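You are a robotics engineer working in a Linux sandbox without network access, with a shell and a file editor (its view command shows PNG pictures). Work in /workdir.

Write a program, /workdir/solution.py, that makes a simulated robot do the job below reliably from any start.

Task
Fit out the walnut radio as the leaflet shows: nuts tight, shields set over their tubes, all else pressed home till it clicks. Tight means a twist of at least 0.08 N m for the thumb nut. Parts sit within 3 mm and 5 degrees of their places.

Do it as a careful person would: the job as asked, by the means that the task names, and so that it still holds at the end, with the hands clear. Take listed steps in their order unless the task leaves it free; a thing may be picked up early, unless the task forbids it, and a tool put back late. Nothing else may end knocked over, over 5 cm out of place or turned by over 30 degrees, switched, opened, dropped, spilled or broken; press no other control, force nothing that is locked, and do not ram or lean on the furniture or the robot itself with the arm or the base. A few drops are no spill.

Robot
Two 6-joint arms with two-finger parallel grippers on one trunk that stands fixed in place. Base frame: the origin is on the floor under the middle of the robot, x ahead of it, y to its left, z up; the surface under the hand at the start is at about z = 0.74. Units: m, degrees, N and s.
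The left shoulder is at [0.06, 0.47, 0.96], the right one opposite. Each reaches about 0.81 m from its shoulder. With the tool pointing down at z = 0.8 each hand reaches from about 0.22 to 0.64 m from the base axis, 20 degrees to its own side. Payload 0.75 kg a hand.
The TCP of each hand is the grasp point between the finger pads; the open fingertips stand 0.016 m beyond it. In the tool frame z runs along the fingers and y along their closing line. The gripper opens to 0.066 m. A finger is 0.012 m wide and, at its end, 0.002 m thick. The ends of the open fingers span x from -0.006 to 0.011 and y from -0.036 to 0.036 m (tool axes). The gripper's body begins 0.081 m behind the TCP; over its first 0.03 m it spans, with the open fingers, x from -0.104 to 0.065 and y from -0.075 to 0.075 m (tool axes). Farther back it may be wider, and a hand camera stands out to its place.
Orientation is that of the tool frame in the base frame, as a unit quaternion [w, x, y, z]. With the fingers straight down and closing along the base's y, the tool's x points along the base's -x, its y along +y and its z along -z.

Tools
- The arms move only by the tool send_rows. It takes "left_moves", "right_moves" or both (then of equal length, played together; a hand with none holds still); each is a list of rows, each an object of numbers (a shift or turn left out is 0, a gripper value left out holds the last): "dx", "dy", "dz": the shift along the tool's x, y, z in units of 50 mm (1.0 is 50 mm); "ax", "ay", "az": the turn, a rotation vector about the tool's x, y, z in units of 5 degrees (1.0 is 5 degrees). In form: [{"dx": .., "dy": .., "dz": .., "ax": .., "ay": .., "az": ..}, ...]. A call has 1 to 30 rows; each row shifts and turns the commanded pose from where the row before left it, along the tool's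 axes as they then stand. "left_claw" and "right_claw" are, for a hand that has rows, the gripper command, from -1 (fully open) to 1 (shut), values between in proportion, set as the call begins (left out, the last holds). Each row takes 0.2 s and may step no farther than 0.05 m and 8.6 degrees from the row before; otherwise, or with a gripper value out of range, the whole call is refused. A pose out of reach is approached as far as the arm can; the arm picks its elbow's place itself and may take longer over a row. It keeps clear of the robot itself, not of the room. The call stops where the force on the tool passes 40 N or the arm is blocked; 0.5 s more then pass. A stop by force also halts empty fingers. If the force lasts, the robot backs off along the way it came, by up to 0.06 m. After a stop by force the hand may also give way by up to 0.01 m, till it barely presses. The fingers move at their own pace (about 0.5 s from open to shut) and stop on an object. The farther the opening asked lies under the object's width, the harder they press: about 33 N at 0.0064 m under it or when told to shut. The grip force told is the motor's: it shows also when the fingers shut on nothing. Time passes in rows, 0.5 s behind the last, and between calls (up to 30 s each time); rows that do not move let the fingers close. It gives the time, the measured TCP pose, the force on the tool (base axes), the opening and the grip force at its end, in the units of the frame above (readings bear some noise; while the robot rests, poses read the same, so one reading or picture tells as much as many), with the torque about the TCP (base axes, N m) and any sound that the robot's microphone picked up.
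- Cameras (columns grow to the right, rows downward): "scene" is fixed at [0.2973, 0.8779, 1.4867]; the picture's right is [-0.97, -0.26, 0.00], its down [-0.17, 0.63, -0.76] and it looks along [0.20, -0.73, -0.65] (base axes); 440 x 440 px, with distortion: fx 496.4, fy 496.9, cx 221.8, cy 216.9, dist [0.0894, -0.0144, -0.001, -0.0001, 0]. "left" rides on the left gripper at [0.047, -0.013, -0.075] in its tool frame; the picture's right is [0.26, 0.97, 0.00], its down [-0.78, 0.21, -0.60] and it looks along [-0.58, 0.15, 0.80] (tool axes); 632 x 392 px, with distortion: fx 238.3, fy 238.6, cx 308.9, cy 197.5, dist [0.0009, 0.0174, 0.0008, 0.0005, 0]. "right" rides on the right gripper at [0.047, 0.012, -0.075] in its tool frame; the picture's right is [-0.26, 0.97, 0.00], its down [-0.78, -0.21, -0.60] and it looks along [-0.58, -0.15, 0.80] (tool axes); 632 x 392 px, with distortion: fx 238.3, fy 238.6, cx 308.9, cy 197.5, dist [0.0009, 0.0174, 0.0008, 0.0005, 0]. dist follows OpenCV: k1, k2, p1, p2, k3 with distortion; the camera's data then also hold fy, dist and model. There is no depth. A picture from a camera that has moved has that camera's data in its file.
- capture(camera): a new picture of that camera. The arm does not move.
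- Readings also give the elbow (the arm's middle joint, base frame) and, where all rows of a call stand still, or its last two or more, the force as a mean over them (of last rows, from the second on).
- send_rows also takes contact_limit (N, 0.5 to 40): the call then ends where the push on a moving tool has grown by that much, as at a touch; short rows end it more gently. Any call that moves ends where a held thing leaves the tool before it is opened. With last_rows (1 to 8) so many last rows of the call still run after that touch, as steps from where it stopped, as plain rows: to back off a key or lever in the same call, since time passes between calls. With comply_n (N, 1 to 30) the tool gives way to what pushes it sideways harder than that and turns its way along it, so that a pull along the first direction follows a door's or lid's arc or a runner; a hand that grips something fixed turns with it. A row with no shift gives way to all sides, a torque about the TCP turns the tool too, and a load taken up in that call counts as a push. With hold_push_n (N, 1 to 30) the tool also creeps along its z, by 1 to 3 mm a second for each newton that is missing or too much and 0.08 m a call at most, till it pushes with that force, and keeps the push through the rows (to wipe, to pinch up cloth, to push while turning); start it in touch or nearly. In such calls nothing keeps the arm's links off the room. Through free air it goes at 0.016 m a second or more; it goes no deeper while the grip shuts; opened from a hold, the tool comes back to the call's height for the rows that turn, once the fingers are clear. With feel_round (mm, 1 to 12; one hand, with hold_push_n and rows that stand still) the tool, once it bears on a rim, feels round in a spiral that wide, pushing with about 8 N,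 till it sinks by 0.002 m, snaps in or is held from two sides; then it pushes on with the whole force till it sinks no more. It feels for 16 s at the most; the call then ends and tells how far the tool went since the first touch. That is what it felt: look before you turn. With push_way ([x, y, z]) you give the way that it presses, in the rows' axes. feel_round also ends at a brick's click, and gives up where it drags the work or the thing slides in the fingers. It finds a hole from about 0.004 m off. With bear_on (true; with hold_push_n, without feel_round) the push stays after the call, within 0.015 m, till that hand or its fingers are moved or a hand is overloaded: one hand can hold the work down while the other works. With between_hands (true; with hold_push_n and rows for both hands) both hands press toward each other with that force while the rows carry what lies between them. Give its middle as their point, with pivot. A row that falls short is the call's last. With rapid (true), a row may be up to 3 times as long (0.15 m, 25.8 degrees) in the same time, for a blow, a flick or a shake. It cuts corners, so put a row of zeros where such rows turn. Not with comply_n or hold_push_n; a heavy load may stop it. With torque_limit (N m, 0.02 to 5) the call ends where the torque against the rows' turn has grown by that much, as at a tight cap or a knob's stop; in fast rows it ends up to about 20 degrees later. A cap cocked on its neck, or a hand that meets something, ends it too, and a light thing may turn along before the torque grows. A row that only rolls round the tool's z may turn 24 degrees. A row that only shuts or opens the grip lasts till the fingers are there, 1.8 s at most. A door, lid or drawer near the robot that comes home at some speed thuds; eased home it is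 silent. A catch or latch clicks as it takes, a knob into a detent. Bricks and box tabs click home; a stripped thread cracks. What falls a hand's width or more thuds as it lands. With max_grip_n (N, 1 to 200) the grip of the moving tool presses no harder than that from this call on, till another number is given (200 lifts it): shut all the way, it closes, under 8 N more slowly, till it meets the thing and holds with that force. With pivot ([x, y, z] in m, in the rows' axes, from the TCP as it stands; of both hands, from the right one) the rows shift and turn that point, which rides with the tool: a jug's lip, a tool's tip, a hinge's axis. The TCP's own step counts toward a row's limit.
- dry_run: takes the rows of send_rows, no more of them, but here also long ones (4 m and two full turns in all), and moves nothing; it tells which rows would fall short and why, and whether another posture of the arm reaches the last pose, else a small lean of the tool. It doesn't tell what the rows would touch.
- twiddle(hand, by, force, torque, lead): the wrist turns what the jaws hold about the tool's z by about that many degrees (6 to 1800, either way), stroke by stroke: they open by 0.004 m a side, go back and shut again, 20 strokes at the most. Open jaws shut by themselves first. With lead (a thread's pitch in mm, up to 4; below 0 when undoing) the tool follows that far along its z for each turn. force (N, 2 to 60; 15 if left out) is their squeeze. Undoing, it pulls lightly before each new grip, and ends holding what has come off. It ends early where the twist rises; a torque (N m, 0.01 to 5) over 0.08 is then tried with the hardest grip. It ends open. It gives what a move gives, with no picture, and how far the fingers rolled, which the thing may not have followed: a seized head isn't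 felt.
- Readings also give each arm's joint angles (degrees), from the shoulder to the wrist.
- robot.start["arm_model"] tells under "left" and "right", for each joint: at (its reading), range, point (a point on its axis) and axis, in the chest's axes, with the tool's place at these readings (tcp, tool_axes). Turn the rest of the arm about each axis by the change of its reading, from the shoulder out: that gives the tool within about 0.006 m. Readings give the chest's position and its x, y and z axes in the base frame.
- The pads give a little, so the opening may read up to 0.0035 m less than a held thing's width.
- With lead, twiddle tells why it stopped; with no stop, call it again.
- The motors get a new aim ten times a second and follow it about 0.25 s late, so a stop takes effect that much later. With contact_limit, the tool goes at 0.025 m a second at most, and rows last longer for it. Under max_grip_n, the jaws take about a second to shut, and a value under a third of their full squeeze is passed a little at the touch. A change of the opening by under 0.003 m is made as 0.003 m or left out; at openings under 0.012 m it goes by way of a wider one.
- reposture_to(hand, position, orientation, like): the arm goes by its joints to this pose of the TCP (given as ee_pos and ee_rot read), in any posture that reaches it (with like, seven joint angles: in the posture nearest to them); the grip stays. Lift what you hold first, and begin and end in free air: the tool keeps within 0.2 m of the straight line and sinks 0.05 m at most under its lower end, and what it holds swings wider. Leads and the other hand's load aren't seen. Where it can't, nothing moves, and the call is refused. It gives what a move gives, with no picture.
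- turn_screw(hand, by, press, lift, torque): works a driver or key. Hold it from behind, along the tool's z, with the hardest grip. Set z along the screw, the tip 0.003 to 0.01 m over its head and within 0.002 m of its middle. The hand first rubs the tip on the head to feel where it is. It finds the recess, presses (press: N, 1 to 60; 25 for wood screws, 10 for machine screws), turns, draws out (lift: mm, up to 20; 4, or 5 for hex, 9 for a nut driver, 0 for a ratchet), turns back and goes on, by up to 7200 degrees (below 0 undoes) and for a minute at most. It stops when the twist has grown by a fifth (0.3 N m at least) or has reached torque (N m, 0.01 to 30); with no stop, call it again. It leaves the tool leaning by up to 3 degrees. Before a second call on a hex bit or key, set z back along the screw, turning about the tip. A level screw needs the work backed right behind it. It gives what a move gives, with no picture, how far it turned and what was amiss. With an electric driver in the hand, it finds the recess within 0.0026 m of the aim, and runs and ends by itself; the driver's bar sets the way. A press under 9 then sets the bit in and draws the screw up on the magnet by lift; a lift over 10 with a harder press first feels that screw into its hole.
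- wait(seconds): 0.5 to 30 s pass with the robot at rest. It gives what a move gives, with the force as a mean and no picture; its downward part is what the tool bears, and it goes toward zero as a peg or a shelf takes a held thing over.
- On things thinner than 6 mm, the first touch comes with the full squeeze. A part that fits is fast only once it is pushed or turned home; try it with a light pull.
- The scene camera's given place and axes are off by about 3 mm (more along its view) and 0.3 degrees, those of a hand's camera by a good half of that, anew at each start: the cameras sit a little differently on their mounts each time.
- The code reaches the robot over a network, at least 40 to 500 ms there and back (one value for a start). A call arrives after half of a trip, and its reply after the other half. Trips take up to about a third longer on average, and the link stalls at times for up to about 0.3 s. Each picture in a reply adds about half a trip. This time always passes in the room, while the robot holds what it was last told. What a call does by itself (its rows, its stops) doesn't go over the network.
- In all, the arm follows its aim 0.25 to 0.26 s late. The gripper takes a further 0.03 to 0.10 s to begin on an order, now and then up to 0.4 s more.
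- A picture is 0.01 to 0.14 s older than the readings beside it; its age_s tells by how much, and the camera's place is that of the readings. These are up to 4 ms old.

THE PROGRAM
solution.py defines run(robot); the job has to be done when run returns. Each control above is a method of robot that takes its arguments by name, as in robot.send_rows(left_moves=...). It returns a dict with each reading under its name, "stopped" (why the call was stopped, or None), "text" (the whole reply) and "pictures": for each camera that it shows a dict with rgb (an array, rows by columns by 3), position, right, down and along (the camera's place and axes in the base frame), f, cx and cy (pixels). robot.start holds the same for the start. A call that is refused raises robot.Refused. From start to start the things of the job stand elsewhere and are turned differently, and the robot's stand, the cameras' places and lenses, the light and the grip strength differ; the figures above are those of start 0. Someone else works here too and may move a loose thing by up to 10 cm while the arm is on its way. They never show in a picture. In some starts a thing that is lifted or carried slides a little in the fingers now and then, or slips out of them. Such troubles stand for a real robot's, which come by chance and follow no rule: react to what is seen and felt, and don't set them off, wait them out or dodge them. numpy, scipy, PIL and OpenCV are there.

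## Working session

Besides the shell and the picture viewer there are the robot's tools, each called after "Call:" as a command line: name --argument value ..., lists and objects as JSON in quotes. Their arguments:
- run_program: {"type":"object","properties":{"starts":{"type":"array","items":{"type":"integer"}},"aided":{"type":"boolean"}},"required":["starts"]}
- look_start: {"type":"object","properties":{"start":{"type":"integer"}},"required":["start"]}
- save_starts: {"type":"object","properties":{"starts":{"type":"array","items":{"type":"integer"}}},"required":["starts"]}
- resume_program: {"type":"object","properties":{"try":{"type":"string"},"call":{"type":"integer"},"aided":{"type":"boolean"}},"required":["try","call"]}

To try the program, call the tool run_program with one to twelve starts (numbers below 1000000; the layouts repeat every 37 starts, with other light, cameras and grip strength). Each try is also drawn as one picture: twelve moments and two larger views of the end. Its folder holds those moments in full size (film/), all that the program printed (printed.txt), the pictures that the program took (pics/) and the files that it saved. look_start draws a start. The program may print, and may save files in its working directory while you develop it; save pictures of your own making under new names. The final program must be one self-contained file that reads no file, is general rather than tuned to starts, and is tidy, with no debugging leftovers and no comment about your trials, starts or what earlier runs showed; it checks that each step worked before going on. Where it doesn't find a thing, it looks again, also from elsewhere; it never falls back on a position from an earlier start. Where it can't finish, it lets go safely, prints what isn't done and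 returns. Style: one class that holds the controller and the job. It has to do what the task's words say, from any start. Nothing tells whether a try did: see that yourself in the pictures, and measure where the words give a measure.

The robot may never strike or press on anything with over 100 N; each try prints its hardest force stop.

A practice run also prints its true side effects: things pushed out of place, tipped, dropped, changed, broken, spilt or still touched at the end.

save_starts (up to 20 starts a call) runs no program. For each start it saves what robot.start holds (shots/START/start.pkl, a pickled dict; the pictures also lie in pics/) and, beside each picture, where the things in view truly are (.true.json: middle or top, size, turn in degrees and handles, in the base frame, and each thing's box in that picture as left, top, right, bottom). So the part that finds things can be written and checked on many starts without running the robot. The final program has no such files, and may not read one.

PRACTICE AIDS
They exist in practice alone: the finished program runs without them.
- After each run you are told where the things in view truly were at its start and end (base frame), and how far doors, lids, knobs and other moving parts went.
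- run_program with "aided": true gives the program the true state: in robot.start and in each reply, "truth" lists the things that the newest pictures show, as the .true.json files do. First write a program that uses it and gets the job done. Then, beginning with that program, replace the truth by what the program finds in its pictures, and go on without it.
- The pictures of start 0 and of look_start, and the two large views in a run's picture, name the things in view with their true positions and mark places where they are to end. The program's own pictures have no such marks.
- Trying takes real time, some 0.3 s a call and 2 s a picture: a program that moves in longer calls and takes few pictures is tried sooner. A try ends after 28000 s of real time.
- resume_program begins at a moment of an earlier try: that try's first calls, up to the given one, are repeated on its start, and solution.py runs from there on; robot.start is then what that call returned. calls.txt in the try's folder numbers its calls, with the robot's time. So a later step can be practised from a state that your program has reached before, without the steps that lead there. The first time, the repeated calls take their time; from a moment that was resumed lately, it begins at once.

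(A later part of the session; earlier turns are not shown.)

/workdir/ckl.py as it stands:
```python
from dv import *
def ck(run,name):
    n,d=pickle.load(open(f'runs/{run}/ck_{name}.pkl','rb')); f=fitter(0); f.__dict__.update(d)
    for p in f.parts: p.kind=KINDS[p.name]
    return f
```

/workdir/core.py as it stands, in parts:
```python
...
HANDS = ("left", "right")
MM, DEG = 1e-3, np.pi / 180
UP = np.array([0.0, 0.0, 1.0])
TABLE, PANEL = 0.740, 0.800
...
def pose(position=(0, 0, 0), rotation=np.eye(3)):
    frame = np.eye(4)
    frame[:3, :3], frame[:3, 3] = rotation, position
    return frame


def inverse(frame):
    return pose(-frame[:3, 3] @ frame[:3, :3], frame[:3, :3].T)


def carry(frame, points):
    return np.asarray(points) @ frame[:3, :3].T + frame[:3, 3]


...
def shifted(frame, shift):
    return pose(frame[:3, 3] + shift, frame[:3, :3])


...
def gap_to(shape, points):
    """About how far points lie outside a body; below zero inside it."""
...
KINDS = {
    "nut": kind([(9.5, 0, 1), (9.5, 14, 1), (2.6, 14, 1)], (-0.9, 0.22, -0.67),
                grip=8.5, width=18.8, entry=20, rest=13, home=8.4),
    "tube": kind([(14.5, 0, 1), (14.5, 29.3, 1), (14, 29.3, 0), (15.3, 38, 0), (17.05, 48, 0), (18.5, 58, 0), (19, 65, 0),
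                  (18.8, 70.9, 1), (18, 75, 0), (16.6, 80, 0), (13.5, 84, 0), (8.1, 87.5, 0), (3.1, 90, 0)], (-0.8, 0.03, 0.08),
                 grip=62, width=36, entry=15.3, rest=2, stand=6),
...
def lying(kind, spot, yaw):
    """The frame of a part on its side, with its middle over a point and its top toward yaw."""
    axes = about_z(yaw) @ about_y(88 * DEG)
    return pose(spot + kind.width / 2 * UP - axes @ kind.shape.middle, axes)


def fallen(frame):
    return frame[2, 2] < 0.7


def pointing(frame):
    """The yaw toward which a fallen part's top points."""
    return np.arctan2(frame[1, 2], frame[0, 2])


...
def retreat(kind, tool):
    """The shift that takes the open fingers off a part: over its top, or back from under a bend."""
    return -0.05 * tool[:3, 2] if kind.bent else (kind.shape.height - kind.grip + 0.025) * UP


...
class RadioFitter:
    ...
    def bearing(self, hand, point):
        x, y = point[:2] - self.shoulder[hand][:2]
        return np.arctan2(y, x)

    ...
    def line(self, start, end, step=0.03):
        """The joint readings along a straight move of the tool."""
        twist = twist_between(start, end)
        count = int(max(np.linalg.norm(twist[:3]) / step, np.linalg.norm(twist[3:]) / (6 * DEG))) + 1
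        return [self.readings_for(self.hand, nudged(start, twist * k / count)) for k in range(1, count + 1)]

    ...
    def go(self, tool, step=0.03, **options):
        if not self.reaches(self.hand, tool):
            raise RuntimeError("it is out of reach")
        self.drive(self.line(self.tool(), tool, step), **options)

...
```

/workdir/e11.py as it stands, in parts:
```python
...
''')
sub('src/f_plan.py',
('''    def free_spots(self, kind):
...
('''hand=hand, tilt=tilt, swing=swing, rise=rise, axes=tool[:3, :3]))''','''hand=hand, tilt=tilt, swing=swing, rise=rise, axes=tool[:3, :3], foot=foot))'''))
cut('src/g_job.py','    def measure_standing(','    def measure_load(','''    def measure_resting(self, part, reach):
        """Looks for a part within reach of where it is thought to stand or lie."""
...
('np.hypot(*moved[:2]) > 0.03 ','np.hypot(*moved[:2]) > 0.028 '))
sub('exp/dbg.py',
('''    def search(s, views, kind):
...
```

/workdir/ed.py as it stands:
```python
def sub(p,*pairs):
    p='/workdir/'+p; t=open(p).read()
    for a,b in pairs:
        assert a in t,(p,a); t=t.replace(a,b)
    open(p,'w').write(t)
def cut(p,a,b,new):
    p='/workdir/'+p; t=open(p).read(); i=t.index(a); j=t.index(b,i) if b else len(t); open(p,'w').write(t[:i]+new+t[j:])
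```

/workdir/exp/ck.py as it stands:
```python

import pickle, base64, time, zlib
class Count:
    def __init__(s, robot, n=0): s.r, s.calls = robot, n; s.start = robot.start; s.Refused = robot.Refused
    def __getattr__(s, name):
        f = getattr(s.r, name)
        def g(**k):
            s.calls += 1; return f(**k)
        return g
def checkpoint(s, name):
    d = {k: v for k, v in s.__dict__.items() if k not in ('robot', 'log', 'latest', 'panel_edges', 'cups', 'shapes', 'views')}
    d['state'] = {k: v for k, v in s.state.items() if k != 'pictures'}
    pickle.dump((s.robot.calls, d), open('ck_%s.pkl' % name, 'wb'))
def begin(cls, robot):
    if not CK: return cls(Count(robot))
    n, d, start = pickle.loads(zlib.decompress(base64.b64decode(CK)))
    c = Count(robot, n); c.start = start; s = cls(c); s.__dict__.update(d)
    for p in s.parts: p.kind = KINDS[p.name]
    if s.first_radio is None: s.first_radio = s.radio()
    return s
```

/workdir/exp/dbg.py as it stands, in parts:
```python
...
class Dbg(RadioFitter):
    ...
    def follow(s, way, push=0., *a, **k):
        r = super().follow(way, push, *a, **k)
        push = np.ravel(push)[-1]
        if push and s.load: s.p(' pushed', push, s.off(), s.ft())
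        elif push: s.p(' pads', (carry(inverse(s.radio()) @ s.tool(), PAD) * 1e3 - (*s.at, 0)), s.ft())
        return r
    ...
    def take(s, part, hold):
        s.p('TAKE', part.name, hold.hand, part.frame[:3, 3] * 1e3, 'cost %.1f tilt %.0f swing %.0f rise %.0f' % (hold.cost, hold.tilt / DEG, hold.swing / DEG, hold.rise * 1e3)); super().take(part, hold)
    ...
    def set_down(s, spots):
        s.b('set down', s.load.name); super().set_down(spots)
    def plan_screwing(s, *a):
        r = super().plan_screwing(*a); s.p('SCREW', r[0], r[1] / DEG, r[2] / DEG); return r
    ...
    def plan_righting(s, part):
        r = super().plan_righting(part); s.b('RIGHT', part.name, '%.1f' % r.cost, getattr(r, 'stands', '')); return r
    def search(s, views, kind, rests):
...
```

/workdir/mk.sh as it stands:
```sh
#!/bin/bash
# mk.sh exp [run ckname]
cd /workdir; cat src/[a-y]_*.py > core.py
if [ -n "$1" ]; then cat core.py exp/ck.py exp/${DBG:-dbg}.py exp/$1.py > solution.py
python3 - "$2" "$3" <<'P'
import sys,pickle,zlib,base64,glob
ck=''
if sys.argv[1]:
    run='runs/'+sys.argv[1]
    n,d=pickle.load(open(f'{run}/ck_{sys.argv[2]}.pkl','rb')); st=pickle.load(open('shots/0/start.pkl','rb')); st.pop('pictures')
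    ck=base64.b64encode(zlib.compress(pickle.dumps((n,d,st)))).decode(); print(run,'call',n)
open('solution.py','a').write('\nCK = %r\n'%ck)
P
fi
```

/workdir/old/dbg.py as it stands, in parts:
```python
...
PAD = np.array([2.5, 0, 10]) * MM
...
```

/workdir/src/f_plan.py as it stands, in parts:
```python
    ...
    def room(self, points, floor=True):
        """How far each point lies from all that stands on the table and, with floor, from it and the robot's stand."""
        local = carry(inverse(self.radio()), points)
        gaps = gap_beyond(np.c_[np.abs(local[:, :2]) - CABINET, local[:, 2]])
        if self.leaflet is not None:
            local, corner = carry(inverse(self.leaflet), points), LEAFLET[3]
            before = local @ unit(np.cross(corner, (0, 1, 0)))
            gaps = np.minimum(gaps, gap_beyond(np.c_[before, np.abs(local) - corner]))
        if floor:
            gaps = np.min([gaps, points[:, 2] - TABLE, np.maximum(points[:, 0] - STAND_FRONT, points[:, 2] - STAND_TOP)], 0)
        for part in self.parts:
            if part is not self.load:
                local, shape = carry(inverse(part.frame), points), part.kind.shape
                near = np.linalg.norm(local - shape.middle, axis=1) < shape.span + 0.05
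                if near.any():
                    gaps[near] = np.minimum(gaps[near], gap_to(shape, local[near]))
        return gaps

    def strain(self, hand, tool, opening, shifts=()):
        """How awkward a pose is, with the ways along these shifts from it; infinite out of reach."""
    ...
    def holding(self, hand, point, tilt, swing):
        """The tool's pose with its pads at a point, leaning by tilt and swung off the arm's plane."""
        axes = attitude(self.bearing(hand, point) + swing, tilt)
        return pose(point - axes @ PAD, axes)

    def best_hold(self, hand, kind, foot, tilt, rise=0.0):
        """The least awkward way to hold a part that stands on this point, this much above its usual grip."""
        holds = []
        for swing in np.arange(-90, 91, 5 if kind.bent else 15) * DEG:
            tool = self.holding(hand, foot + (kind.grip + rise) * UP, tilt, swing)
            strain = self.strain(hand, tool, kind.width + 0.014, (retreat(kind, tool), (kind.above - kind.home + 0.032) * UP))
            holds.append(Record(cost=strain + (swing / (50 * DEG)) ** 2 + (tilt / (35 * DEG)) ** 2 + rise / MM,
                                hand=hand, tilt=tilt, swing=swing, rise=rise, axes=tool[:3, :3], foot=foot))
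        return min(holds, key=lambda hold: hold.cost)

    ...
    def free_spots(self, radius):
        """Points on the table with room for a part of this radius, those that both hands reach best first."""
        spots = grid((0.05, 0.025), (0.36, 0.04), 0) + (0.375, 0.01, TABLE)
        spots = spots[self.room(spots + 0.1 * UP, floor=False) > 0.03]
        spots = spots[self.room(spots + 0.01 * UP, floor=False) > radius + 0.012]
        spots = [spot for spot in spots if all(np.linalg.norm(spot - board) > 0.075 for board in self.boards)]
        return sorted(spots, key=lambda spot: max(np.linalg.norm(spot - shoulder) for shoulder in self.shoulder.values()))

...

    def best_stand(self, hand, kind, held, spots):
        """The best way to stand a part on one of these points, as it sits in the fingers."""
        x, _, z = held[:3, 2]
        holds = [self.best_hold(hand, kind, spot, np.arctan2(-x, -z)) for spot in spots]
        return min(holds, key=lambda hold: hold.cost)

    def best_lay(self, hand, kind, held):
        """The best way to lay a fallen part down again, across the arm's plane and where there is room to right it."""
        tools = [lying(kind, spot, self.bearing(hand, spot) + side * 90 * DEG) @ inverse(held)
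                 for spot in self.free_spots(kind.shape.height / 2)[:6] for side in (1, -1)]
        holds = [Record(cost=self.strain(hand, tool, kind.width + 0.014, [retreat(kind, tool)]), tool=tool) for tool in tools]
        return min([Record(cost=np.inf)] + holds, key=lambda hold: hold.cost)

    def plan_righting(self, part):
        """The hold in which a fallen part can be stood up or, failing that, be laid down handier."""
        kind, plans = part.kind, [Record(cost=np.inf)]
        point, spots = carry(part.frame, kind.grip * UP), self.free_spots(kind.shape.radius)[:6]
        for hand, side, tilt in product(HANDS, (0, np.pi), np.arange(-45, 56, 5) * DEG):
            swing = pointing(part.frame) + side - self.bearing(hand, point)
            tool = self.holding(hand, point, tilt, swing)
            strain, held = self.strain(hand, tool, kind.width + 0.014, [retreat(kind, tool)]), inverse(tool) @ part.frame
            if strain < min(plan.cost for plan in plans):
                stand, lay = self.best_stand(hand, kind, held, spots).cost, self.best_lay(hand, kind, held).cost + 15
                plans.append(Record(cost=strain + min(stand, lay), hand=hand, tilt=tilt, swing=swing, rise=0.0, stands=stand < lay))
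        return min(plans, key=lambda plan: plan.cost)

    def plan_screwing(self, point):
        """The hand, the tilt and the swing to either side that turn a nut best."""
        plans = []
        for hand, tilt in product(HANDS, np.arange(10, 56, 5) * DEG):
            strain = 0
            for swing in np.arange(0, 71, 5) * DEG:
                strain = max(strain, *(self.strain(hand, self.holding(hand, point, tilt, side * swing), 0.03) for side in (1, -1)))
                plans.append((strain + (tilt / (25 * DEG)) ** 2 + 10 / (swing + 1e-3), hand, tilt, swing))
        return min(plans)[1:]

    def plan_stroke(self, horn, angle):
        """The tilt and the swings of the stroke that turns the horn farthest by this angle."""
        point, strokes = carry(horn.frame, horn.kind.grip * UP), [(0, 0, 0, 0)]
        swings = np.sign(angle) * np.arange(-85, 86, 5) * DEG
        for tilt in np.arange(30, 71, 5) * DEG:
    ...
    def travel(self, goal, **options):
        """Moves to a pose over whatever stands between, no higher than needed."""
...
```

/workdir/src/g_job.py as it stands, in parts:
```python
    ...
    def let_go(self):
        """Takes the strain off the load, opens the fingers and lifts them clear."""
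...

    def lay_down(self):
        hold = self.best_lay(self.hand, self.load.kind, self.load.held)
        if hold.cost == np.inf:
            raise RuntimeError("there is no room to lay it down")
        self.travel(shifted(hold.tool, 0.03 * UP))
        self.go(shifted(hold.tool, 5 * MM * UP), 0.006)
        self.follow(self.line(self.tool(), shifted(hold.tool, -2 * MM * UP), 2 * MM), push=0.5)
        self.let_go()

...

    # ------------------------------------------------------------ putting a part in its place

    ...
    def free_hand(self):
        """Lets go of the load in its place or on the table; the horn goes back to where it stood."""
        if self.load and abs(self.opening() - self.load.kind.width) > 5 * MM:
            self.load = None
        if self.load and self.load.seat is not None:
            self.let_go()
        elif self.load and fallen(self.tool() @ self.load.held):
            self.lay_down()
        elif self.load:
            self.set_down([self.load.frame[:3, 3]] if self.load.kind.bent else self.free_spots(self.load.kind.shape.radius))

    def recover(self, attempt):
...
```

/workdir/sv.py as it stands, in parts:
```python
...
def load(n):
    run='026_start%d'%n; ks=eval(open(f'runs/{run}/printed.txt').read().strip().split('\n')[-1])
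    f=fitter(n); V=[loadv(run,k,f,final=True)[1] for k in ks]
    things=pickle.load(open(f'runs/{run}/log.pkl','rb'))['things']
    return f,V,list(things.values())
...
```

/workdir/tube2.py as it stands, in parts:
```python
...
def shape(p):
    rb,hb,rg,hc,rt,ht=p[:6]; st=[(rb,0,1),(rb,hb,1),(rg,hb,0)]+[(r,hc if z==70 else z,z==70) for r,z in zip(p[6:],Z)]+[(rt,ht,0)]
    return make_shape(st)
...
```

Call:
run_program --starts '[1,2,4,6]' --aided true

```text
start 1: the program ran to its end; ended at 580 s after 205 calls; force stops 0; side effects: none; picture: runs/042_start1/film.png
truly, at the start (base frame, m): walnut radio middle [0.492, 0.038, 0.78], turned -90.0 degrees; tube shield middle [0.645, 0.237, 0.79], turned -79.0 degrees; tube shield middle [0.647, 0.329, 0.79], turned -114.0 degrees; thumb nut middle [0.584, -0.274, 0.747], turned -112.0 degrees; thumb nut middle [0.614, -0.345, 0.747], turned -61.0 degrees; radio tube middle [0.478, 0.321, 0.791], turned -95.0 degrees; radio tube middle [0.548, 0.316, 0.791], turned -95.0 degrees; radio tube middle [0.473, 0.251, 0.791], turned -95.0 degrees; radio tube middle [0.543, 0.246, 0.791], turned -95.0 degrees; red coil middle [0.694, 0.424, 0.771], turned -78.0 degrees; green coil middle [0.44, 0.41, 0.771], turned -85.0 degrees; yellow coil middle [0.532, 0.484, 0.771], turned -119.0 degrees; tuning dial middle [0.334, -0.133, 0.752], turned -100.0 degrees; tuning dial middle [0.37, -0.268, 0.752], turned -56.0 degrees; small knob middle [0.449, -0.169, 0.752], turned -73.0 degrees; small knob middle [0.524, -0.205, 0.752], turned -118.0 degrees
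truly, at the end (base frame, m): walnut radio middle [0.492, 0.038, 0.78], turned -90.0 degrees; tube shield middle [0.645, 0.227, 0.79], turned -81.0 degrees; tube shield middle [0.698, 0.293, 0.764], turned -177.0 degrees; thumb nut middle [0.584, -0.274, 0.747], turned -112.0 degrees; thumb nut middle [0.614, -0.345, 0.747], turned -61.0 degrees; radio tube middle [0.321, 0.127, 0.785], turned -60.0 degrees; radio tube middle [0.548, 0.316, 0.791], turned -94.0 degrees; radio tube middle [0.473, 0.251, 0.791], turned -94.0 degrees; radio tube middle [0.543, 0.246, 0.791], turned -94.0 degrees; red coil middle [0.694, 0.424, 0.771], turned -78.0 degrees; green coil middle [0.35, 0.05, 0.771], turned 20.0 degrees; yellow coil middle [0.532, 0.484, 0.771], turned -119.0 degrees; tuning dial middle [0.334, -0.133, 0.752], turned -100.0 degrees; tuning dial middle [0.37, -0.268, 0.752], turned -56.0 degrees; small knob middle [0.449, -0.169, 0.752], turned -73.0 degrees; small knob middle [0.524, -0.205, 0.752], turned -118.0 degrees
survey v14-25 17 65s;>> 101 thud;survey v35-46 17 239s;missing [];RIGHT green coil 15.1 False;RIGHT green coil 4.6 True;set down green coil;after green coil up;RIGHT shield inf ;after shield fallen;RIGHT tube 8.7 True;set down tube;ERR tube RuntimeError('it is out of reach');RIGHT shield inf ;after shield fallen;RIGHT tube 2.5 True;slid v62 tube -1,-2,-10;set down tube;after tube up

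start 2: the program ran to its end; ended at 645 s after 251 calls; force stops 0; side effects: none; picture: runs/042_start2/film.png
truly, at the start (base frame, m): walnut radio middle [0.484, 0.036, 0.78], turned -93.0 degrees; tube shield middle [0.614, 0.275, 0.79], turned -104.0 degrees; tube shield middle [0.648, 0.365, 0.79], turned -70.0 degrees; thumb nut middle [0.596, -0.306, 0.747], turned -92.0 degrees; thumb nut middle [0.485, -0.332, 0.747], turned -95.0 degrees; radio tube middle [0.386, 0.358, 0.791], turned -103.0 degrees; radio tube middle [0.455, 0.342, 0.791], turned -103.0 degrees; radio tube middle [0.37, 0.29, 0.791], turned -103.0 degrees; radio tube middle [0.439, 0.274, 0.791], turned -103.0 degrees; red coil middle [0.563, 0.485, 0.771], turned -73.0 degrees; green coil middle [0.452, 0.478, 0.771], turned -58.0 degrees; yellow coil middle [0.545, 0.371, 0.771], turned -121.0 degrees; tuning dial middle [0.378, -0.195, 0.752], turned -76.0 degrees; tuning dial middle [0.385, -0.299, 0.752], turned -87.0 degrees; small knob middle [0.645, -0.081, 0.752], turned -84.0 degrees; small knob middle [0.467, -0.253, 0.752], turned -59.0 degrees
truly, at the end (base frame, m): walnut radio middle [0.484, 0.036, 0.78], turned -93.0 degrees; tube shield middle [0.614, 0.275, 0.79], turned -104.0 degrees; tube shield middle [0.637, 0.379, 0.79], turned -66.0 degrees; thumb nut middle [0.596, -0.306, 0.747], turned -92.0 degrees; thumb nut middle [0.485, -0.332, 0.747], turned -95.0 degrees; radio tube middle [0.325, -0.147, 0.785], turned 118.0 degrees; radio tube middle [0.455, 0.342, 0.791], turned -103.0 degrees; radio tube middle [0.37, 0.29, 0.791], turned -103.0 degrees; radio tube middle [0.439, 0.274, 0.791], turned -103.0 degrees; red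 coil middle [0.563, 0.485, 0.771], turned -73.0 degrees; green coil middle [0.323, 0.134, 0.757], turned -51.0 degrees; yellow coil middle [0.545, 0.371, 0.771], turned -121.0 degrees; tuning dial middle [0.3, -0.238, 0.752], turned -73.0 degrees; tuning dial middle [0.385, -0.299, 0.752], turned -87.0 degrees; small knob middle [0.645, -0.081, 0.752], turned -84.0 degrees; small knob middle [0.467, -0.253, 0.752], turned -59.0 degrees
survey v14-25 17 57s;slid v28 tube 1,-4,-2;>> 100 thud;survey v35-46 17 142s;missing [];RIGHT green coil 16.2 False;RIGHT green coil 15.3 False;RIGHT green coil 15.3 False;after green coil fallen;RIGHT tube 5.6 True;slid v59 tube 2,-8,-2;set down tube;after tube up;RIGHT green coil 15.4 False;RIGHT green coil 15.5 False;RIGHT green coil 15.5 False;after green coil fallen

start 4: the program ran to its end; ended at 508 s after 182 calls; force stops 0; side effects: none; picture: runs/042_start4/film.png
truly, at the start (base frame, m): walnut radio middle [0.501, 0.055, 0.78], turned -85.0 degrees; tube shield middle [0.59, 0.272, 0.79], turned -95.0 degrees; tube shield middle [0.659, 0.381, 0.79], turned -61.0 degrees; thumb nut middle [0.575, -0.273, 0.747], turned -97.0 degrees; thumb nut middle [0.409, -0.361, 0.747], turned -77.0 degrees; radio tube middle [0.38, 0.359, 0.791], turned -88.0 degrees; radio tube middle [0.45, 0.362, 0.791], turned -88.0 degrees; radio tube middle [0.383, 0.289, 0.791], turned -88.0 degrees; radio tube middle [0.453, 0.292, 0.791], turned -88.0 degrees; red coil middle [0.603, 0.489, 0.771], turned -84.0 degrees; green coil middle [0.425, 0.44, 0.771], turned -72.0 degrees; yellow coil middle [0.521, 0.341, 0.771], turned -83.0 degrees; tuning dial middle [0.374, -0.191, 0.752], turned -113.0 degrees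; tuning dial middle [0.463, -0.289, 0.752], turned -104.0 degrees; small knob middle [0.468, -0.205, 0.752], turned -119.0 degrees; small knob middle [0.55, -0.176, 0.752], turned -75.0 degrees
truly, at the end (base frame, m): walnut radio middle [0.501, 0.055, 0.78], turned -85.0 degrees; tube shield middle [0.59, 0.272, 0.79], turned -95.0 degrees; tube shield middle [0.623, 0.348, 0.79], turned -70.0 degrees; thumb nut middle [0.575, -0.273, 0.747], turned -97.0 degrees; thumb nut middle [0.409, -0.361, 0.747], turned -77.0 degrees; radio tube middle [0.38, 0.359, 0.791], turned -88.0 degrees; radio tube middle [0.45, 0.362, 0.791], turned -88.0 degrees; radio tube middle [0.422, 0.315, 0.801], turned -87.0 degrees; radio tube middle [0.453, 0.292, 0.791], turned -88.0 degrees; red coil middle [0.603, 0.489, 0.771], turned -84.0 degrees; green coil middle [0.347, 0.044, 0.771], turned 147.0 degrees; yellow coil middle [0.521, 0.341, 0.771], turned -83.0 degrees; tuning dial middle [0.374, -0.191, 0.752], turned -113.0 degrees; tuning dial middle [0.463, -0.289, 0.752], turned -104.0 degrees; small knob middle [0.468, -0.205, 0.752], turned -119.0 degrees; small knob middle [0.55, -0.176, 0.752], turned -75.0 degrees
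survey v13-24 17 49s;slid v27 tube 0,-4,-3;>> 68 thud;>> 96 thud;survey v34-45 17 133s;missing [];RIGHT green coil 15.1 False;RIGHT green coil 15.2 False;RIGHT green coil 5.7 True;set down green coil;after green coil up

start 6: the program ran to its end; ended at 568 s after 218 calls; force stops 0; side effects: none; picture: runs/042_start6/film.png
truly, at the start (base frame, m): walnut radio middle [0.512, 0.057, 0.78], turned -90.0 degrees; tube shield middle [0.592, 0.262, 0.79], turned -89.0 degrees; tube shield middle [0.636, 0.368, 0.79], turned -129.0 degrees; thumb nut middle [0.592, -0.241, 0.747], turned -100.0 degrees; thumb nut middle [0.503, -0.374, 0.747], turned -92.0 degrees; radio tube middle [0.409, 0.337, 0.791], turned -73.0 degrees; radio tube middle [0.476, 0.358, 0.791], turned -73.0 degrees; radio tube middle [0.43, 0.271, 0.791], turned -73.0 degrees; radio tube middle [0.497, 0.291, 0.791], turned -73.0 degrees; red coil middle [0.703, 0.445, 0.771], turned -56.0 degrees; green coil middle [0.436, 0.446, 0.771], turned -86.0 degrees; yellow coil middle [0.526, 0.478, 0.771], turned -119.0 degrees; tuning dial middle [0.362, -0.179, 0.752], turned -58.0 degrees; tuning dial middle [0.37, -0.299, 0.752], turned -122.0 degrees; small knob middle [0.431, -0.192, 0.752], turned -92.0 degrees; small knob middle [0.502, -0.249, 0.752], turned -109.0 degrees
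truly, at the end (base frame, m): walnut radio middle [0.512, 0.057, 0.78], turned -90.0 degrees; tube shield middle [0.592, 0.262, 0.79], turned -89.0 degrees; tube shield middle [0.751, 0.386, 0.764], turned -68.0 degrees; thumb nut middle [0.592, -0.241, 0.747], turned -100.0 degrees; thumb nut middle [0.503, -0.374, 0.747], turned -92.0 degrees; radio tube middle [0.409, 0.338, 0.791], turned -73.0 degrees; radio tube middle [0.476, 0.358, 0.791], turned -73.0 degrees; radio tube middle [0.459, 0.238, 0.763], turned -89.0 degrees; red coil middle [0.703, 0.445, 0.771], turned -56.0 degrees; green coil middle [0.35, -0.029, 0.771], turned -63.0 degrees; yellow coil middle [0.526, 0.478, 0.771], turned -119.0 degrees; tuning dial middle [0.362, -0.179, 0.752], turned -58.0 degrees; tuning dial middle [0.37, -0.299, 0.752], turned -122.0 degrees; small knob middle [0.431, -0.192, 0.752], turned -92.0 degrees; small knob middle [0.502, -0.249, 0.752], turned -109.0 degrees; horn driver middle [0.655, -0.198, 0.763], turned -102.0 degrees
survey v13-24 17 64s;>> 68 thud;>> 82 thud;>> 96 thud;survey v34-45 17 234s;missing [];RIGHT green coil 15.6 False;RIGHT green coil 15.4 False;RIGHT green coil 15.3 False;after green coil fallen;RIGHT shield inf ;after shield fallen;RIGHT tube inf ;after tube fallen;RIGHT green coil 15.1 False;RIGHT green coil 5.8 True;set down green coil;after green coil up;RIGHT shield inf ;after shield fallen;RIGHT tube inf ;after tube fallen
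```

```bash
cd /workdir && awk '/missing/{c=1} c' runs/042_start1/log.txt | grep -v " dq " | cut -c1-230 | sed -n 22,60p; echo; grep -n "fallen \|TAKE" runs/042_start[26]/log.txt | cut -c1-200 | sed 's/runs.042_//'
```

```text
 162 ## after green coil up
 163 NOW [([0.35, 0.05, 0.771], 0)] [351.   48.2 740. ]
 163 ## RIGHT shield inf 
 163 ## after shield fallen
 164 NOW [([0.645, 0.227, 0.79], 0), ([0.698, 0.293, 0.764], 90)] [ 678.3 -162.8  762.1]
 164 ## RIGHT tube 8.7 True
 164 TAKE tube left [486.  319.  756.4] cost 8.7 tilt 35 swing 383 rise 0
 165  anchor [ 0.  -0.4  2.7] [-10  18 -22  16  37  -3]
 168  v56 tube  w1.10 sc0.67 sh0.83 d[-5.7 16.1 19.8] lean[-54.4 -10.3]
 170  v57 tube  w1.11 sc0.68 sh0.78 d[-0.2  0.3  0.4] lean[-54.3 -10.3]
 173  settled in 2 [ 1.4 -0.4  1.6] [ 0.  -0.1  0.4]
 176  v58 tube HELD w1.24 sc0.75 sh0.81 d[0.1 0.5 0.5] lean[-54.3 -10.3] | w1.24 sc0.75 sh0.81 d[0.1 0.5 0.5] lean[-54.3 -10.3]
 176 ## set down tube
 176 ## ERR tube RuntimeError('it is out of reach')
 177  anchor [ 0.5 -0.1  0.5] [ -1  -6  16  28  26 -19]
 181  pushed 0.5 [-110.   217.   -44.2   26.8   50.6] F[-1  0  7] T-0.04 w35.4 g31
 182  pushed 2 [-110.1  217.   -44.2   26.9   50.5] F[-2  1  6] T0.02 w35.4 g31
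 184 ## RIGHT shield inf 
 184 ## after shield fallen
 185 NOW [([0.645, 0.227, 0.79], 0), ([0.698, 0.293, 0.764], 90)] [ 678.3 -162.8  762.1]
 185 ## RIGHT tube 2.5 True
 185 TAKE tube left [379.4 251.2 755.8] cost 2.5 tilt 55 swing 267 rise 0
 186  anchor [0.4 0.  1. ] [ -7 -13  16  15  20 -13]
 188  v60 tube  w1.07 sc0.68 sh0.69 d[ 0.1 -2.1 -2.5] lean[26.4 50.7]
 190  v61 tube  w1.06 sc0.63 sh0.84 d[  7.4   0.2 -12.5] lean[21.  51.4]
 192  settled in 1 [-0.4  0.3 -0. ]
 195  v62 tube HELD w1.03 sc0.65 sh0.70 d[ 0.2 -1.   0.3] lean[21.3 51.3] | w1.16 sc0.66 sh0.88 d[-0.1 -1.1 12.1] lean[22.2 52.6]
 195 ## slid v62 tube -1,-2,-10
 195 ## set down tube
 198  v63 tube HELD w1.15 sc0.68 sh0.73 d[-0.   0.1 -0.1] lean[-0.2  0.3] | w1.18 sc0.72 sh0.76 d[-8.6 11.6 -0.5] lean[ 7.1 -8.6]
 200  pushed 0.5 [-163.8   95.3  -59.8   -0.3    0.1] F[-5  7  6] T0.00 w34.8 g31
 201  pushed 2 [-163.8   95.2  -59.8   -0.3    0.1] F[-1  2  4] T-0.01 w34.8 g31
 203 ## after tube up
 204 NOW [([0.321, 0.127, 0.785], 0), ([0.548, 0.316, 0.791], 0), ([0.473, 0.251, 0.791], 0), ([0.543, 0.246, 0.791], 0)] [325.9 129.4 740. ]

start2/log.txt:26:  57 TAKE tube left [393. 355. 746.] cost 5.6 tilt 48 swing -45 rise 0
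start2/log.txt:34:  72 TAKE shield left [651. 361. 740.] cost 4.5 tilt 40 swing -30 rise 0
start2/log.txt:42:  87 TAKE green coil left [456. 472. 740.] cost 5.1 tilt 20 swing -45 rise 0
start2/log.txt:62: 126  fallen 442(0.519,0.439,0) 79(0.519,0.439,180) -60(0.561,0.442,0) -106(0.561,0.442,180)
start2/log.txt:64: 126  fallen 469(0.360,0.427,120) 133(0.711,-0.308,160) 117(0.711,-0.308,-20) 65(0.729,-0.206,180) 32(0.381,0.376,-60) -60(0.381,0.376,120)
start2/log.txt:68: 126 TAKE green coil left [488.  439.  755.6] cost 16.2 tilt 20 swing 4 rise 0
start2/log.txt:79: 145 TAKE green coil right [300.7  71.  756.1] cost 15.3 tilt 25 swing -29 rise 0
start2/log.txt:89: 162 TAKE green coil left [297.7  26.  756.8] cost 15.3 tilt 20 swing 30 rise 0
start2/log.txt:101: 180 TAKE tube left [382.5 388.1 756.4] cost 5.6 tilt -40 swing 126 rise 0
start2/log.txt:117: 201 TAKE green coil left [300.7 109.9 755.3] cost 15.4 tilt 20 swing 88 rise 0
start2/log.txt:127: 217 TAKE green coil left [301.3 109.9 755.2] cost 15.5 tilt 20 swing 88 rise 0
start2/log.txt:137: 233 TAKE green coil left [302.2 109.7 756.3] cost 15.5 tilt 20 swing 88 rise 0
start6/log.txt:25:  55 TAKE tube left [432. 271. 746.] cost 5.8 tilt 52 swing 45 rise 0
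start6/log.txt:34:  69 TAKE shield left [636. 370. 740.] cost 4.6 tilt 40 swing 30 rise 0
start6/log.txt:43:  83 TAKE green coil left [435. 442. 740.] cost 5.2 tilt 20 swing 45 rise 0
start6/log.txt:63: 122  fallen 407(0.471,0.415,-60) 102(0.495,0.379,-40) 51(0.471,0.415,120) -8(0.495,0.379,140) -147(0.489,0.442,-120) -207(0.489,0.442,60)
start6/log.txt:65: 122  fallen 327(0.756,0.385,20) 217(0.756,0.385,-160) 0(0.687,0.241,80) 0(0.687,0.241,-100) 0(0.660,0.151,60) 0(0.660,0.151,-120)
start6/log.txt:67: 122  fallen 520(0.465,0.232,0) 69(0.639,0.196,100) 64(0.642,-0.038,-100) 54(0.642,0.043,100) 47(0.642,-0.038,80) 41(0.465,0.232,180)
start6/log.txt:71: 122 TAKE green coil left [455.5 441.8 755.6] cost 15.6 tilt -15 swing 129 rise 0
start6/log.txt:81: 141 TAKE green coil left [325.5  -7.4 754.3] cost 15.4 tilt 25 swing 89 rise 0
start6/log.txt:91: 158 TAKE green coil right [324.4  -7.6 755.7] cost 15.3 tilt 20 swing -26 rise 0
start6/log.txt:109: 178 TAKE green coil right [298.2  26.  757.1] cost 15.1 tilt 0 swing 91 rise 0
start6/log.txt:119: 196 TAKE green coil right [352.8  -3.2 755.8] cost 5.8 tilt 40 swing 269 rise 0
```

```bash
cd /workdir && python3 - <<'E'
import pickle,glob
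last=None
for f in sorted(glob.glob('runs/042_start2/v*.pkl')):
    d=pickle.load(open(f,'rb')); t=sorted(tuple(x['centre']) for x in d['truth'] if 'dial' in x['name'])
    tt=[(x['centre'],x.get('tilt')) for x in d['truth'] if 'radio tube' in x['name'] and x['centre'][1]<.25]
    if (t,tt)!=last and (t or tt): print(f[-8:],d['hand'],t,tt); last=(t,tt)
E
python3 -c "
import cv2,glob,numpy as np
ims=[]
for n in (1,2,4,6):
    fs=sorted(glob.glob(f'/workdir/runs/042_start{n}/film/*')); im=cv2.imread(fs[-1])[:,120:520]; ims.append(cv2.resize(im,None,fx=1.6,fy=1.6))
cv2.imwrite('/workdir/v/a.png',np.vstack([np.hstack(ims[:2]),np.hstack(ims[2:])]))"
```

```text
v001.pkl left [(0.378, -0.195, 0.752), (0.385, -0.299, 0.752)] []
v060.pkl left [(0.378, -0.195, 0.752), (0.385, -0.299, 0.752)] [([0.321, -0.145, 0.816], 1)]
v061.pkl left [(0.3, -0.238, 0.752), (0.385, -0.299, 0.752)] [([0.325, -0.147, 0.785], 0)]
```

View /workdir/v/a.png

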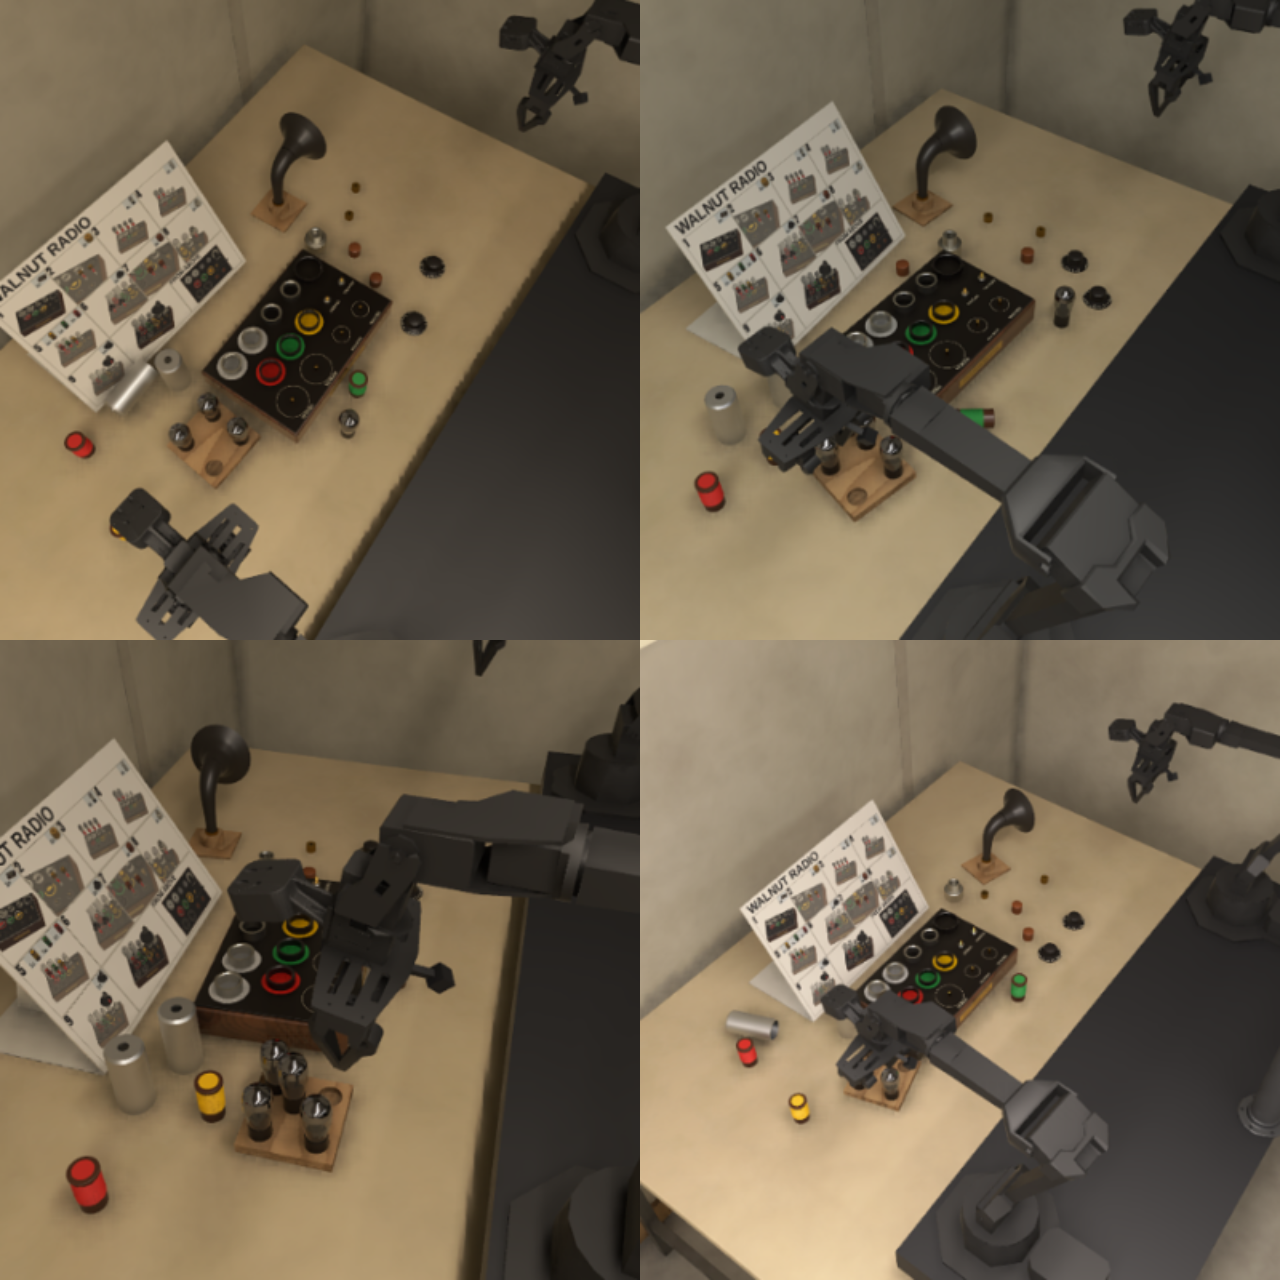

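```bash
cd /workdir && cat > e14.py <<'E'
from ed import *
cut('src/f_plan.py','    def best_stand(','    def plan_screwing(','''    def best_stand(self, hand, kind, held, spots):
        """The best way to stand a part on one of these points, as it sits in the fingers."""
        x, _, z = held[:3, 2]
        rise = carry(inverse(held), PAD)[2] - kind.grip
        return min((self.best_hold(hand, kind, spot, np.arctan2(-x, -z), rise) for spot in spots), key=lambda hold: hold.cost)

    def side_hold(self, hand, kind, frame, side, tilt, rise=0.0):
        """A hold across a fallen part, with the hand heading toward its top (side 0) or its foot (side 180)."""
        point = carry(frame, (kind.grip + rise) * UP)
        swing = pointing(frame) + side * DEG - self.bearing(hand, point)
        tool = self.holding(hand, point, tilt * DEG, swing)
        return Record(cost=self.strain(hand, tool, kind.width + 0.014, [retreat(kind, tool)]), hand=hand, tilt=tilt * DEG,
                      swing=swing, rise=rise, held=inverse(tool) @ frame)

    def layings(self, kind):
        """For each way that a part may point: the frames on the table from which it is righted best, and at what cost."""
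        spots, best = self.free_spots(kind.shape.height / 2)[::2], []
        for yaw in np.arange(0, 360, 30) * DEG:
            frames = [lying(kind, spot, yaw) for spot in spots]
            costs = [min(self.side_hold(hand, kind, frame, *lean).cost for hand in HANDS for lean in ((0, -35), (180, 50)))
                     for frame in frames]
            best += [(costs[k] + 20, frames[k]) for k in np.argsort(costs)[:2]]
        return best

    def best_lay(self, hand, kind, held, layings):
        """The best of these ways to lay a part down, as it sits in the fingers."""
        holds = [Record(cost=np.inf)]
        for cost, frame in layings:
            tool = frame @ inverse(held)
            holds.append(Record(cost=cost + self.strain(hand, tool, kind.width + 0.014, [retreat(kind, tool)]), tool=tool))
        return min(holds, key=lambda hold: hold.cost)

    def plan_righting(self, part):
        """The hold in which a fallen part can be stood up or, failing that, be laid down handier."""
        kind, best = part.kind, Record(cost=np.inf)
        spots, layings = self.free_spots(kind.shape.radius)[:6], self.layings(kind)
        rises = [rise for rise in (0, -0.6 * kind.grip)
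                 if gap_to(kind.shape, np.array([kind.width / 2, 0, kind.grip + rise])) < 1.5 * MM]
        for hand, side, tilt, rise in product(HANDS, (0, 180), range(-45, 56, 5), rises):
            hold = self.side_hold(hand, kind, part.frame, side, tilt, rise)
            if hold.cost < best.cost:
                hold.cost += min(self.best_stand(hand, kind, hold.held, spots).cost, self.best_lay(hand, kind, hold.held, layings).cost)
                best = min(best, hold, key=lambda each: each.cost)
        return best

''')
sub('src/f_plan.py',('(tilt / (35 * DEG)) ** 2 + rise / MM,','(tilt / (35 * DEG)) ** 2 + abs(rise) / MM,'))
cut('src/g_job.py','    def lay_down(self):','    # ------------------------------------------------------------ putting a part in its place','''    def put_away(self):
        """Stands the load on the table. A fallen part that can't be stood from this hold is laid down handier."""
        part, spots = self.load, self.free_spots(self.load.kind.shape.radius)
        lay = self.best_lay(self.hand, part.kind, part.held, self.layings(part.kind) if fallen(part.frame) else ())
        if self.best_stand(self.hand, part.kind, part.held, spots).cost <= lay.cost:
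            self.set_down(spots)
            return
        self.travel(shifted(lay.tool, 0.03 * UP))
        self.go(shifted(lay.tool, 5 * MM * UP), 0.006)
        self.follow(self.line(self.tool(), shifted(lay.tool, -2 * MM * UP), 2 * MM), push=0.5)
        self.let_go()

    def right(self, part):
        """Stands a part up that has fallen over, if the hands can get at it."""
        for _ in range(3):
            hold = self.plan_righting(part) if fallen(part.frame) else None
            if hold is None or hold.cost > 150:
                return
            self.take(part, hold)
            self.put_away()

''')
sub('src/g_job.py',
('''        for part in self.parts:
            if fallen(part.frame):
                self.right(part)
''','''        for part in self.parts:
            self.right(part)
'''),
('''        elif self.load and fallen(self.tool() @ self.load.held):
            self.lay_down()
        elif self.load:
            self.set_down([self.load.frame[:3, 3]] if self.load.kind.bent else self.free_spots(self.load.kind.shape.radius))
''','''        elif self.load and self.load.kind.bent:
            self.set_down([self.load.frame[:3, 3]])
        elif self.load:
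            self.put_away()
'''))
sub('exp/dbg.py',("'%.1f' % r.cost, getattr(r, 'stands', ''))","'%.1f' % r.cost)"))
E
python3 e14.py && ./mk.sh && cat > t41.py <<'E'
from dv import *
from ckl import ck
import sys,time
for run in sys.argv[1:]:
    f=ck(run,'02')
    if run.startswith('041'):
        f.parts=pickle.load(open(f'parts_{run}.pkl','rb'))
        for p in f.parts:
            p.kind=KINDS[p.name]
            if fallen(p.frame): p.frame=lying(p.kind,np.r_[carry(p.frame,p.kind.shape.middle)[:2],TABLE],pointing(p.frame))
    for p in f.parts:
        for stage in range(3):
            if not fallen(p.frame): break
            t=time.time(); h=f.plan_righting(p); k=p.kind
            s=f'{run} {p.name} {carry(p.frame,k.shape.middle)[:2].round(2)} {pointing(p.frame)/DEG:.0f} {time.time()-t:.0f}s cost {h.cost:.1f}'
            if h.cost>150: print(s); break
            f.load=p; p.held=h.held; st=f.best_stand(h.hand,k,h.held,f.free_spots(k.shape.radius)); lay=f.best_lay(h.hand,k,h.held,f.layings(k)); f.load=None
            print(s,h.hand,round(h.tilt/DEG),round(h.swing/DEG),round(h.rise/MM),'stand %.1f lay %.1f'%(st.cost,lay.cost))
            p.frame=pose(st.foot) if st.cost<=lay.cost else lay.tool@h.held
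E
export OMP_NUM_THREADS=1 OPENBLAS_NUM_THREADS=1; (python3 t41.py 042_start1 042_start2 042_start4 042_start6 > o1.txt 2>&1 & python3 t41.py 041_start0 041_start3 041_start9 041_start5 > o2.txt 2>&1; wait); cat o1.txt o2.txt | cut -c1-220
```

```text
042_start1 green coil [0.47 0.38] -80 9s cost 20.2 left 5 114 0 stand inf lay 20.1
042_start1 green coil [0.32 0.29] -90 14s cost 7.0 left -35 -54 0 stand 4.2 lay 20.3
042_start1 shield [ 0.69 -0.21] -80 0s cost inf
042_start1 tube [0.44 0.32] 180 6s cost 8.0 left 35 383 0 stand 2.3 lay 20.2
042_start2 green coil [0.52 0.44] 0 3s cost 21.5 left -5 4 -26 stand inf lay 21.3
042_start2 green coil [0.32 0.21] -120 12s cost 3.8 left 55 106 0 stand 1.8 lay 21.8
042_start2 tube [0.36 0.43] 120 5s cost 5.7 left 40 306 0 stand 2.8 lay inf
042_start4 green coil [0.42 0.46] 180 2s cost 20.2 left 0 361 0 stand inf lay 20.1
042_start4 green coil [0.32 0.09] -120 12s cost 6.2 left -40 -63 0 stand 2.8 lay 20.3
042_start6 green coil [0.47 0.42] -60 5s cost 20.2 left 10 -54 -26 stand inf lay 20.1
042_start6 green coil [0.32 0.13] -90 32s cost 5.6 left 45 143 0 stand 1.9 lay 20.1
042_start6 shield [0.76 0.38] 20 1s cost 23.7 left 55 28 -47 stand inf lay 20.8
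042_start6 shield [0.32 0.37] -120 23s cost 5.5 left -45 -94 0 stand 2.3 lay 20.6
042_start6 tube [0.46 0.23] 0 1s cost inf
041_start0 green coil [0.38 0.45] -157 11s cost 11.0 left -30 -153 0 stand 4.3 lay 20.1
041_start0 red coil [0.6  0.46] 165 2s cost inf
041_start0 shield [0.6  0.25] 165 2s cost inf
041_start0 shield [0.59 0.41] 176 3s cost 24.5 left 5 362 0 stand inf lay 20.1
041_start0 shield [0.35 0.17] -90 19s cost 5.2 left 45 139 0 stand 1.6 lay 20.2
041_start3 green coil [0.42 0.45] 77 14s cost 4.7 left 55 258 0 stand 0.9 lay 21.7
041_start3 red coil [0.69 0.41] 159 8s cost 11.0 left -20 164 0 stand 6.3 lay 20.2
041_start3 shield [0.62 0.51] 140 23s cost 5.5 left 55 314 0 stand 1.8 lay 21.0
041_start3 shield [0.58 0.39] 115 19s cost 6.4 left -40 121 0 stand 2.9 lay 20.5
041_start3 yellow coil [0.52 0.46] 96 15s cost 4.9 left 55 276 0 stand 1.4 lay 22.1
041_start9 red coil [0.6 0.5] 144 11s cost 6.6 left 40 321 0 stand 2.8 lay 20.2
041_start9 tube [0.53 0.36] -8 2s cost 25.5 left 15 5 0 stand inf lay 20.3
041_start9 tube [0.32 0.13] -120 6s cost 4.2 left 55 114 0 stand 0.9 lay 21.0
041_start9 tube [0.41 0.46] 31 3s cost 21.0 left 5 212 0 stand inf lay 20.8
041_start9 tube [0.32 0.37] -120 5s cost 5.6 left 35 84 0 stand 4.1 lay 21.1
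041_start5 red coil [0.69 0.46] 147 13s cost 6.0 left 55 327 0 stand 1.3 lay 21.4
```

```bash
cd /workdir && ./mk.sh f3
```

```text
(no output)
```

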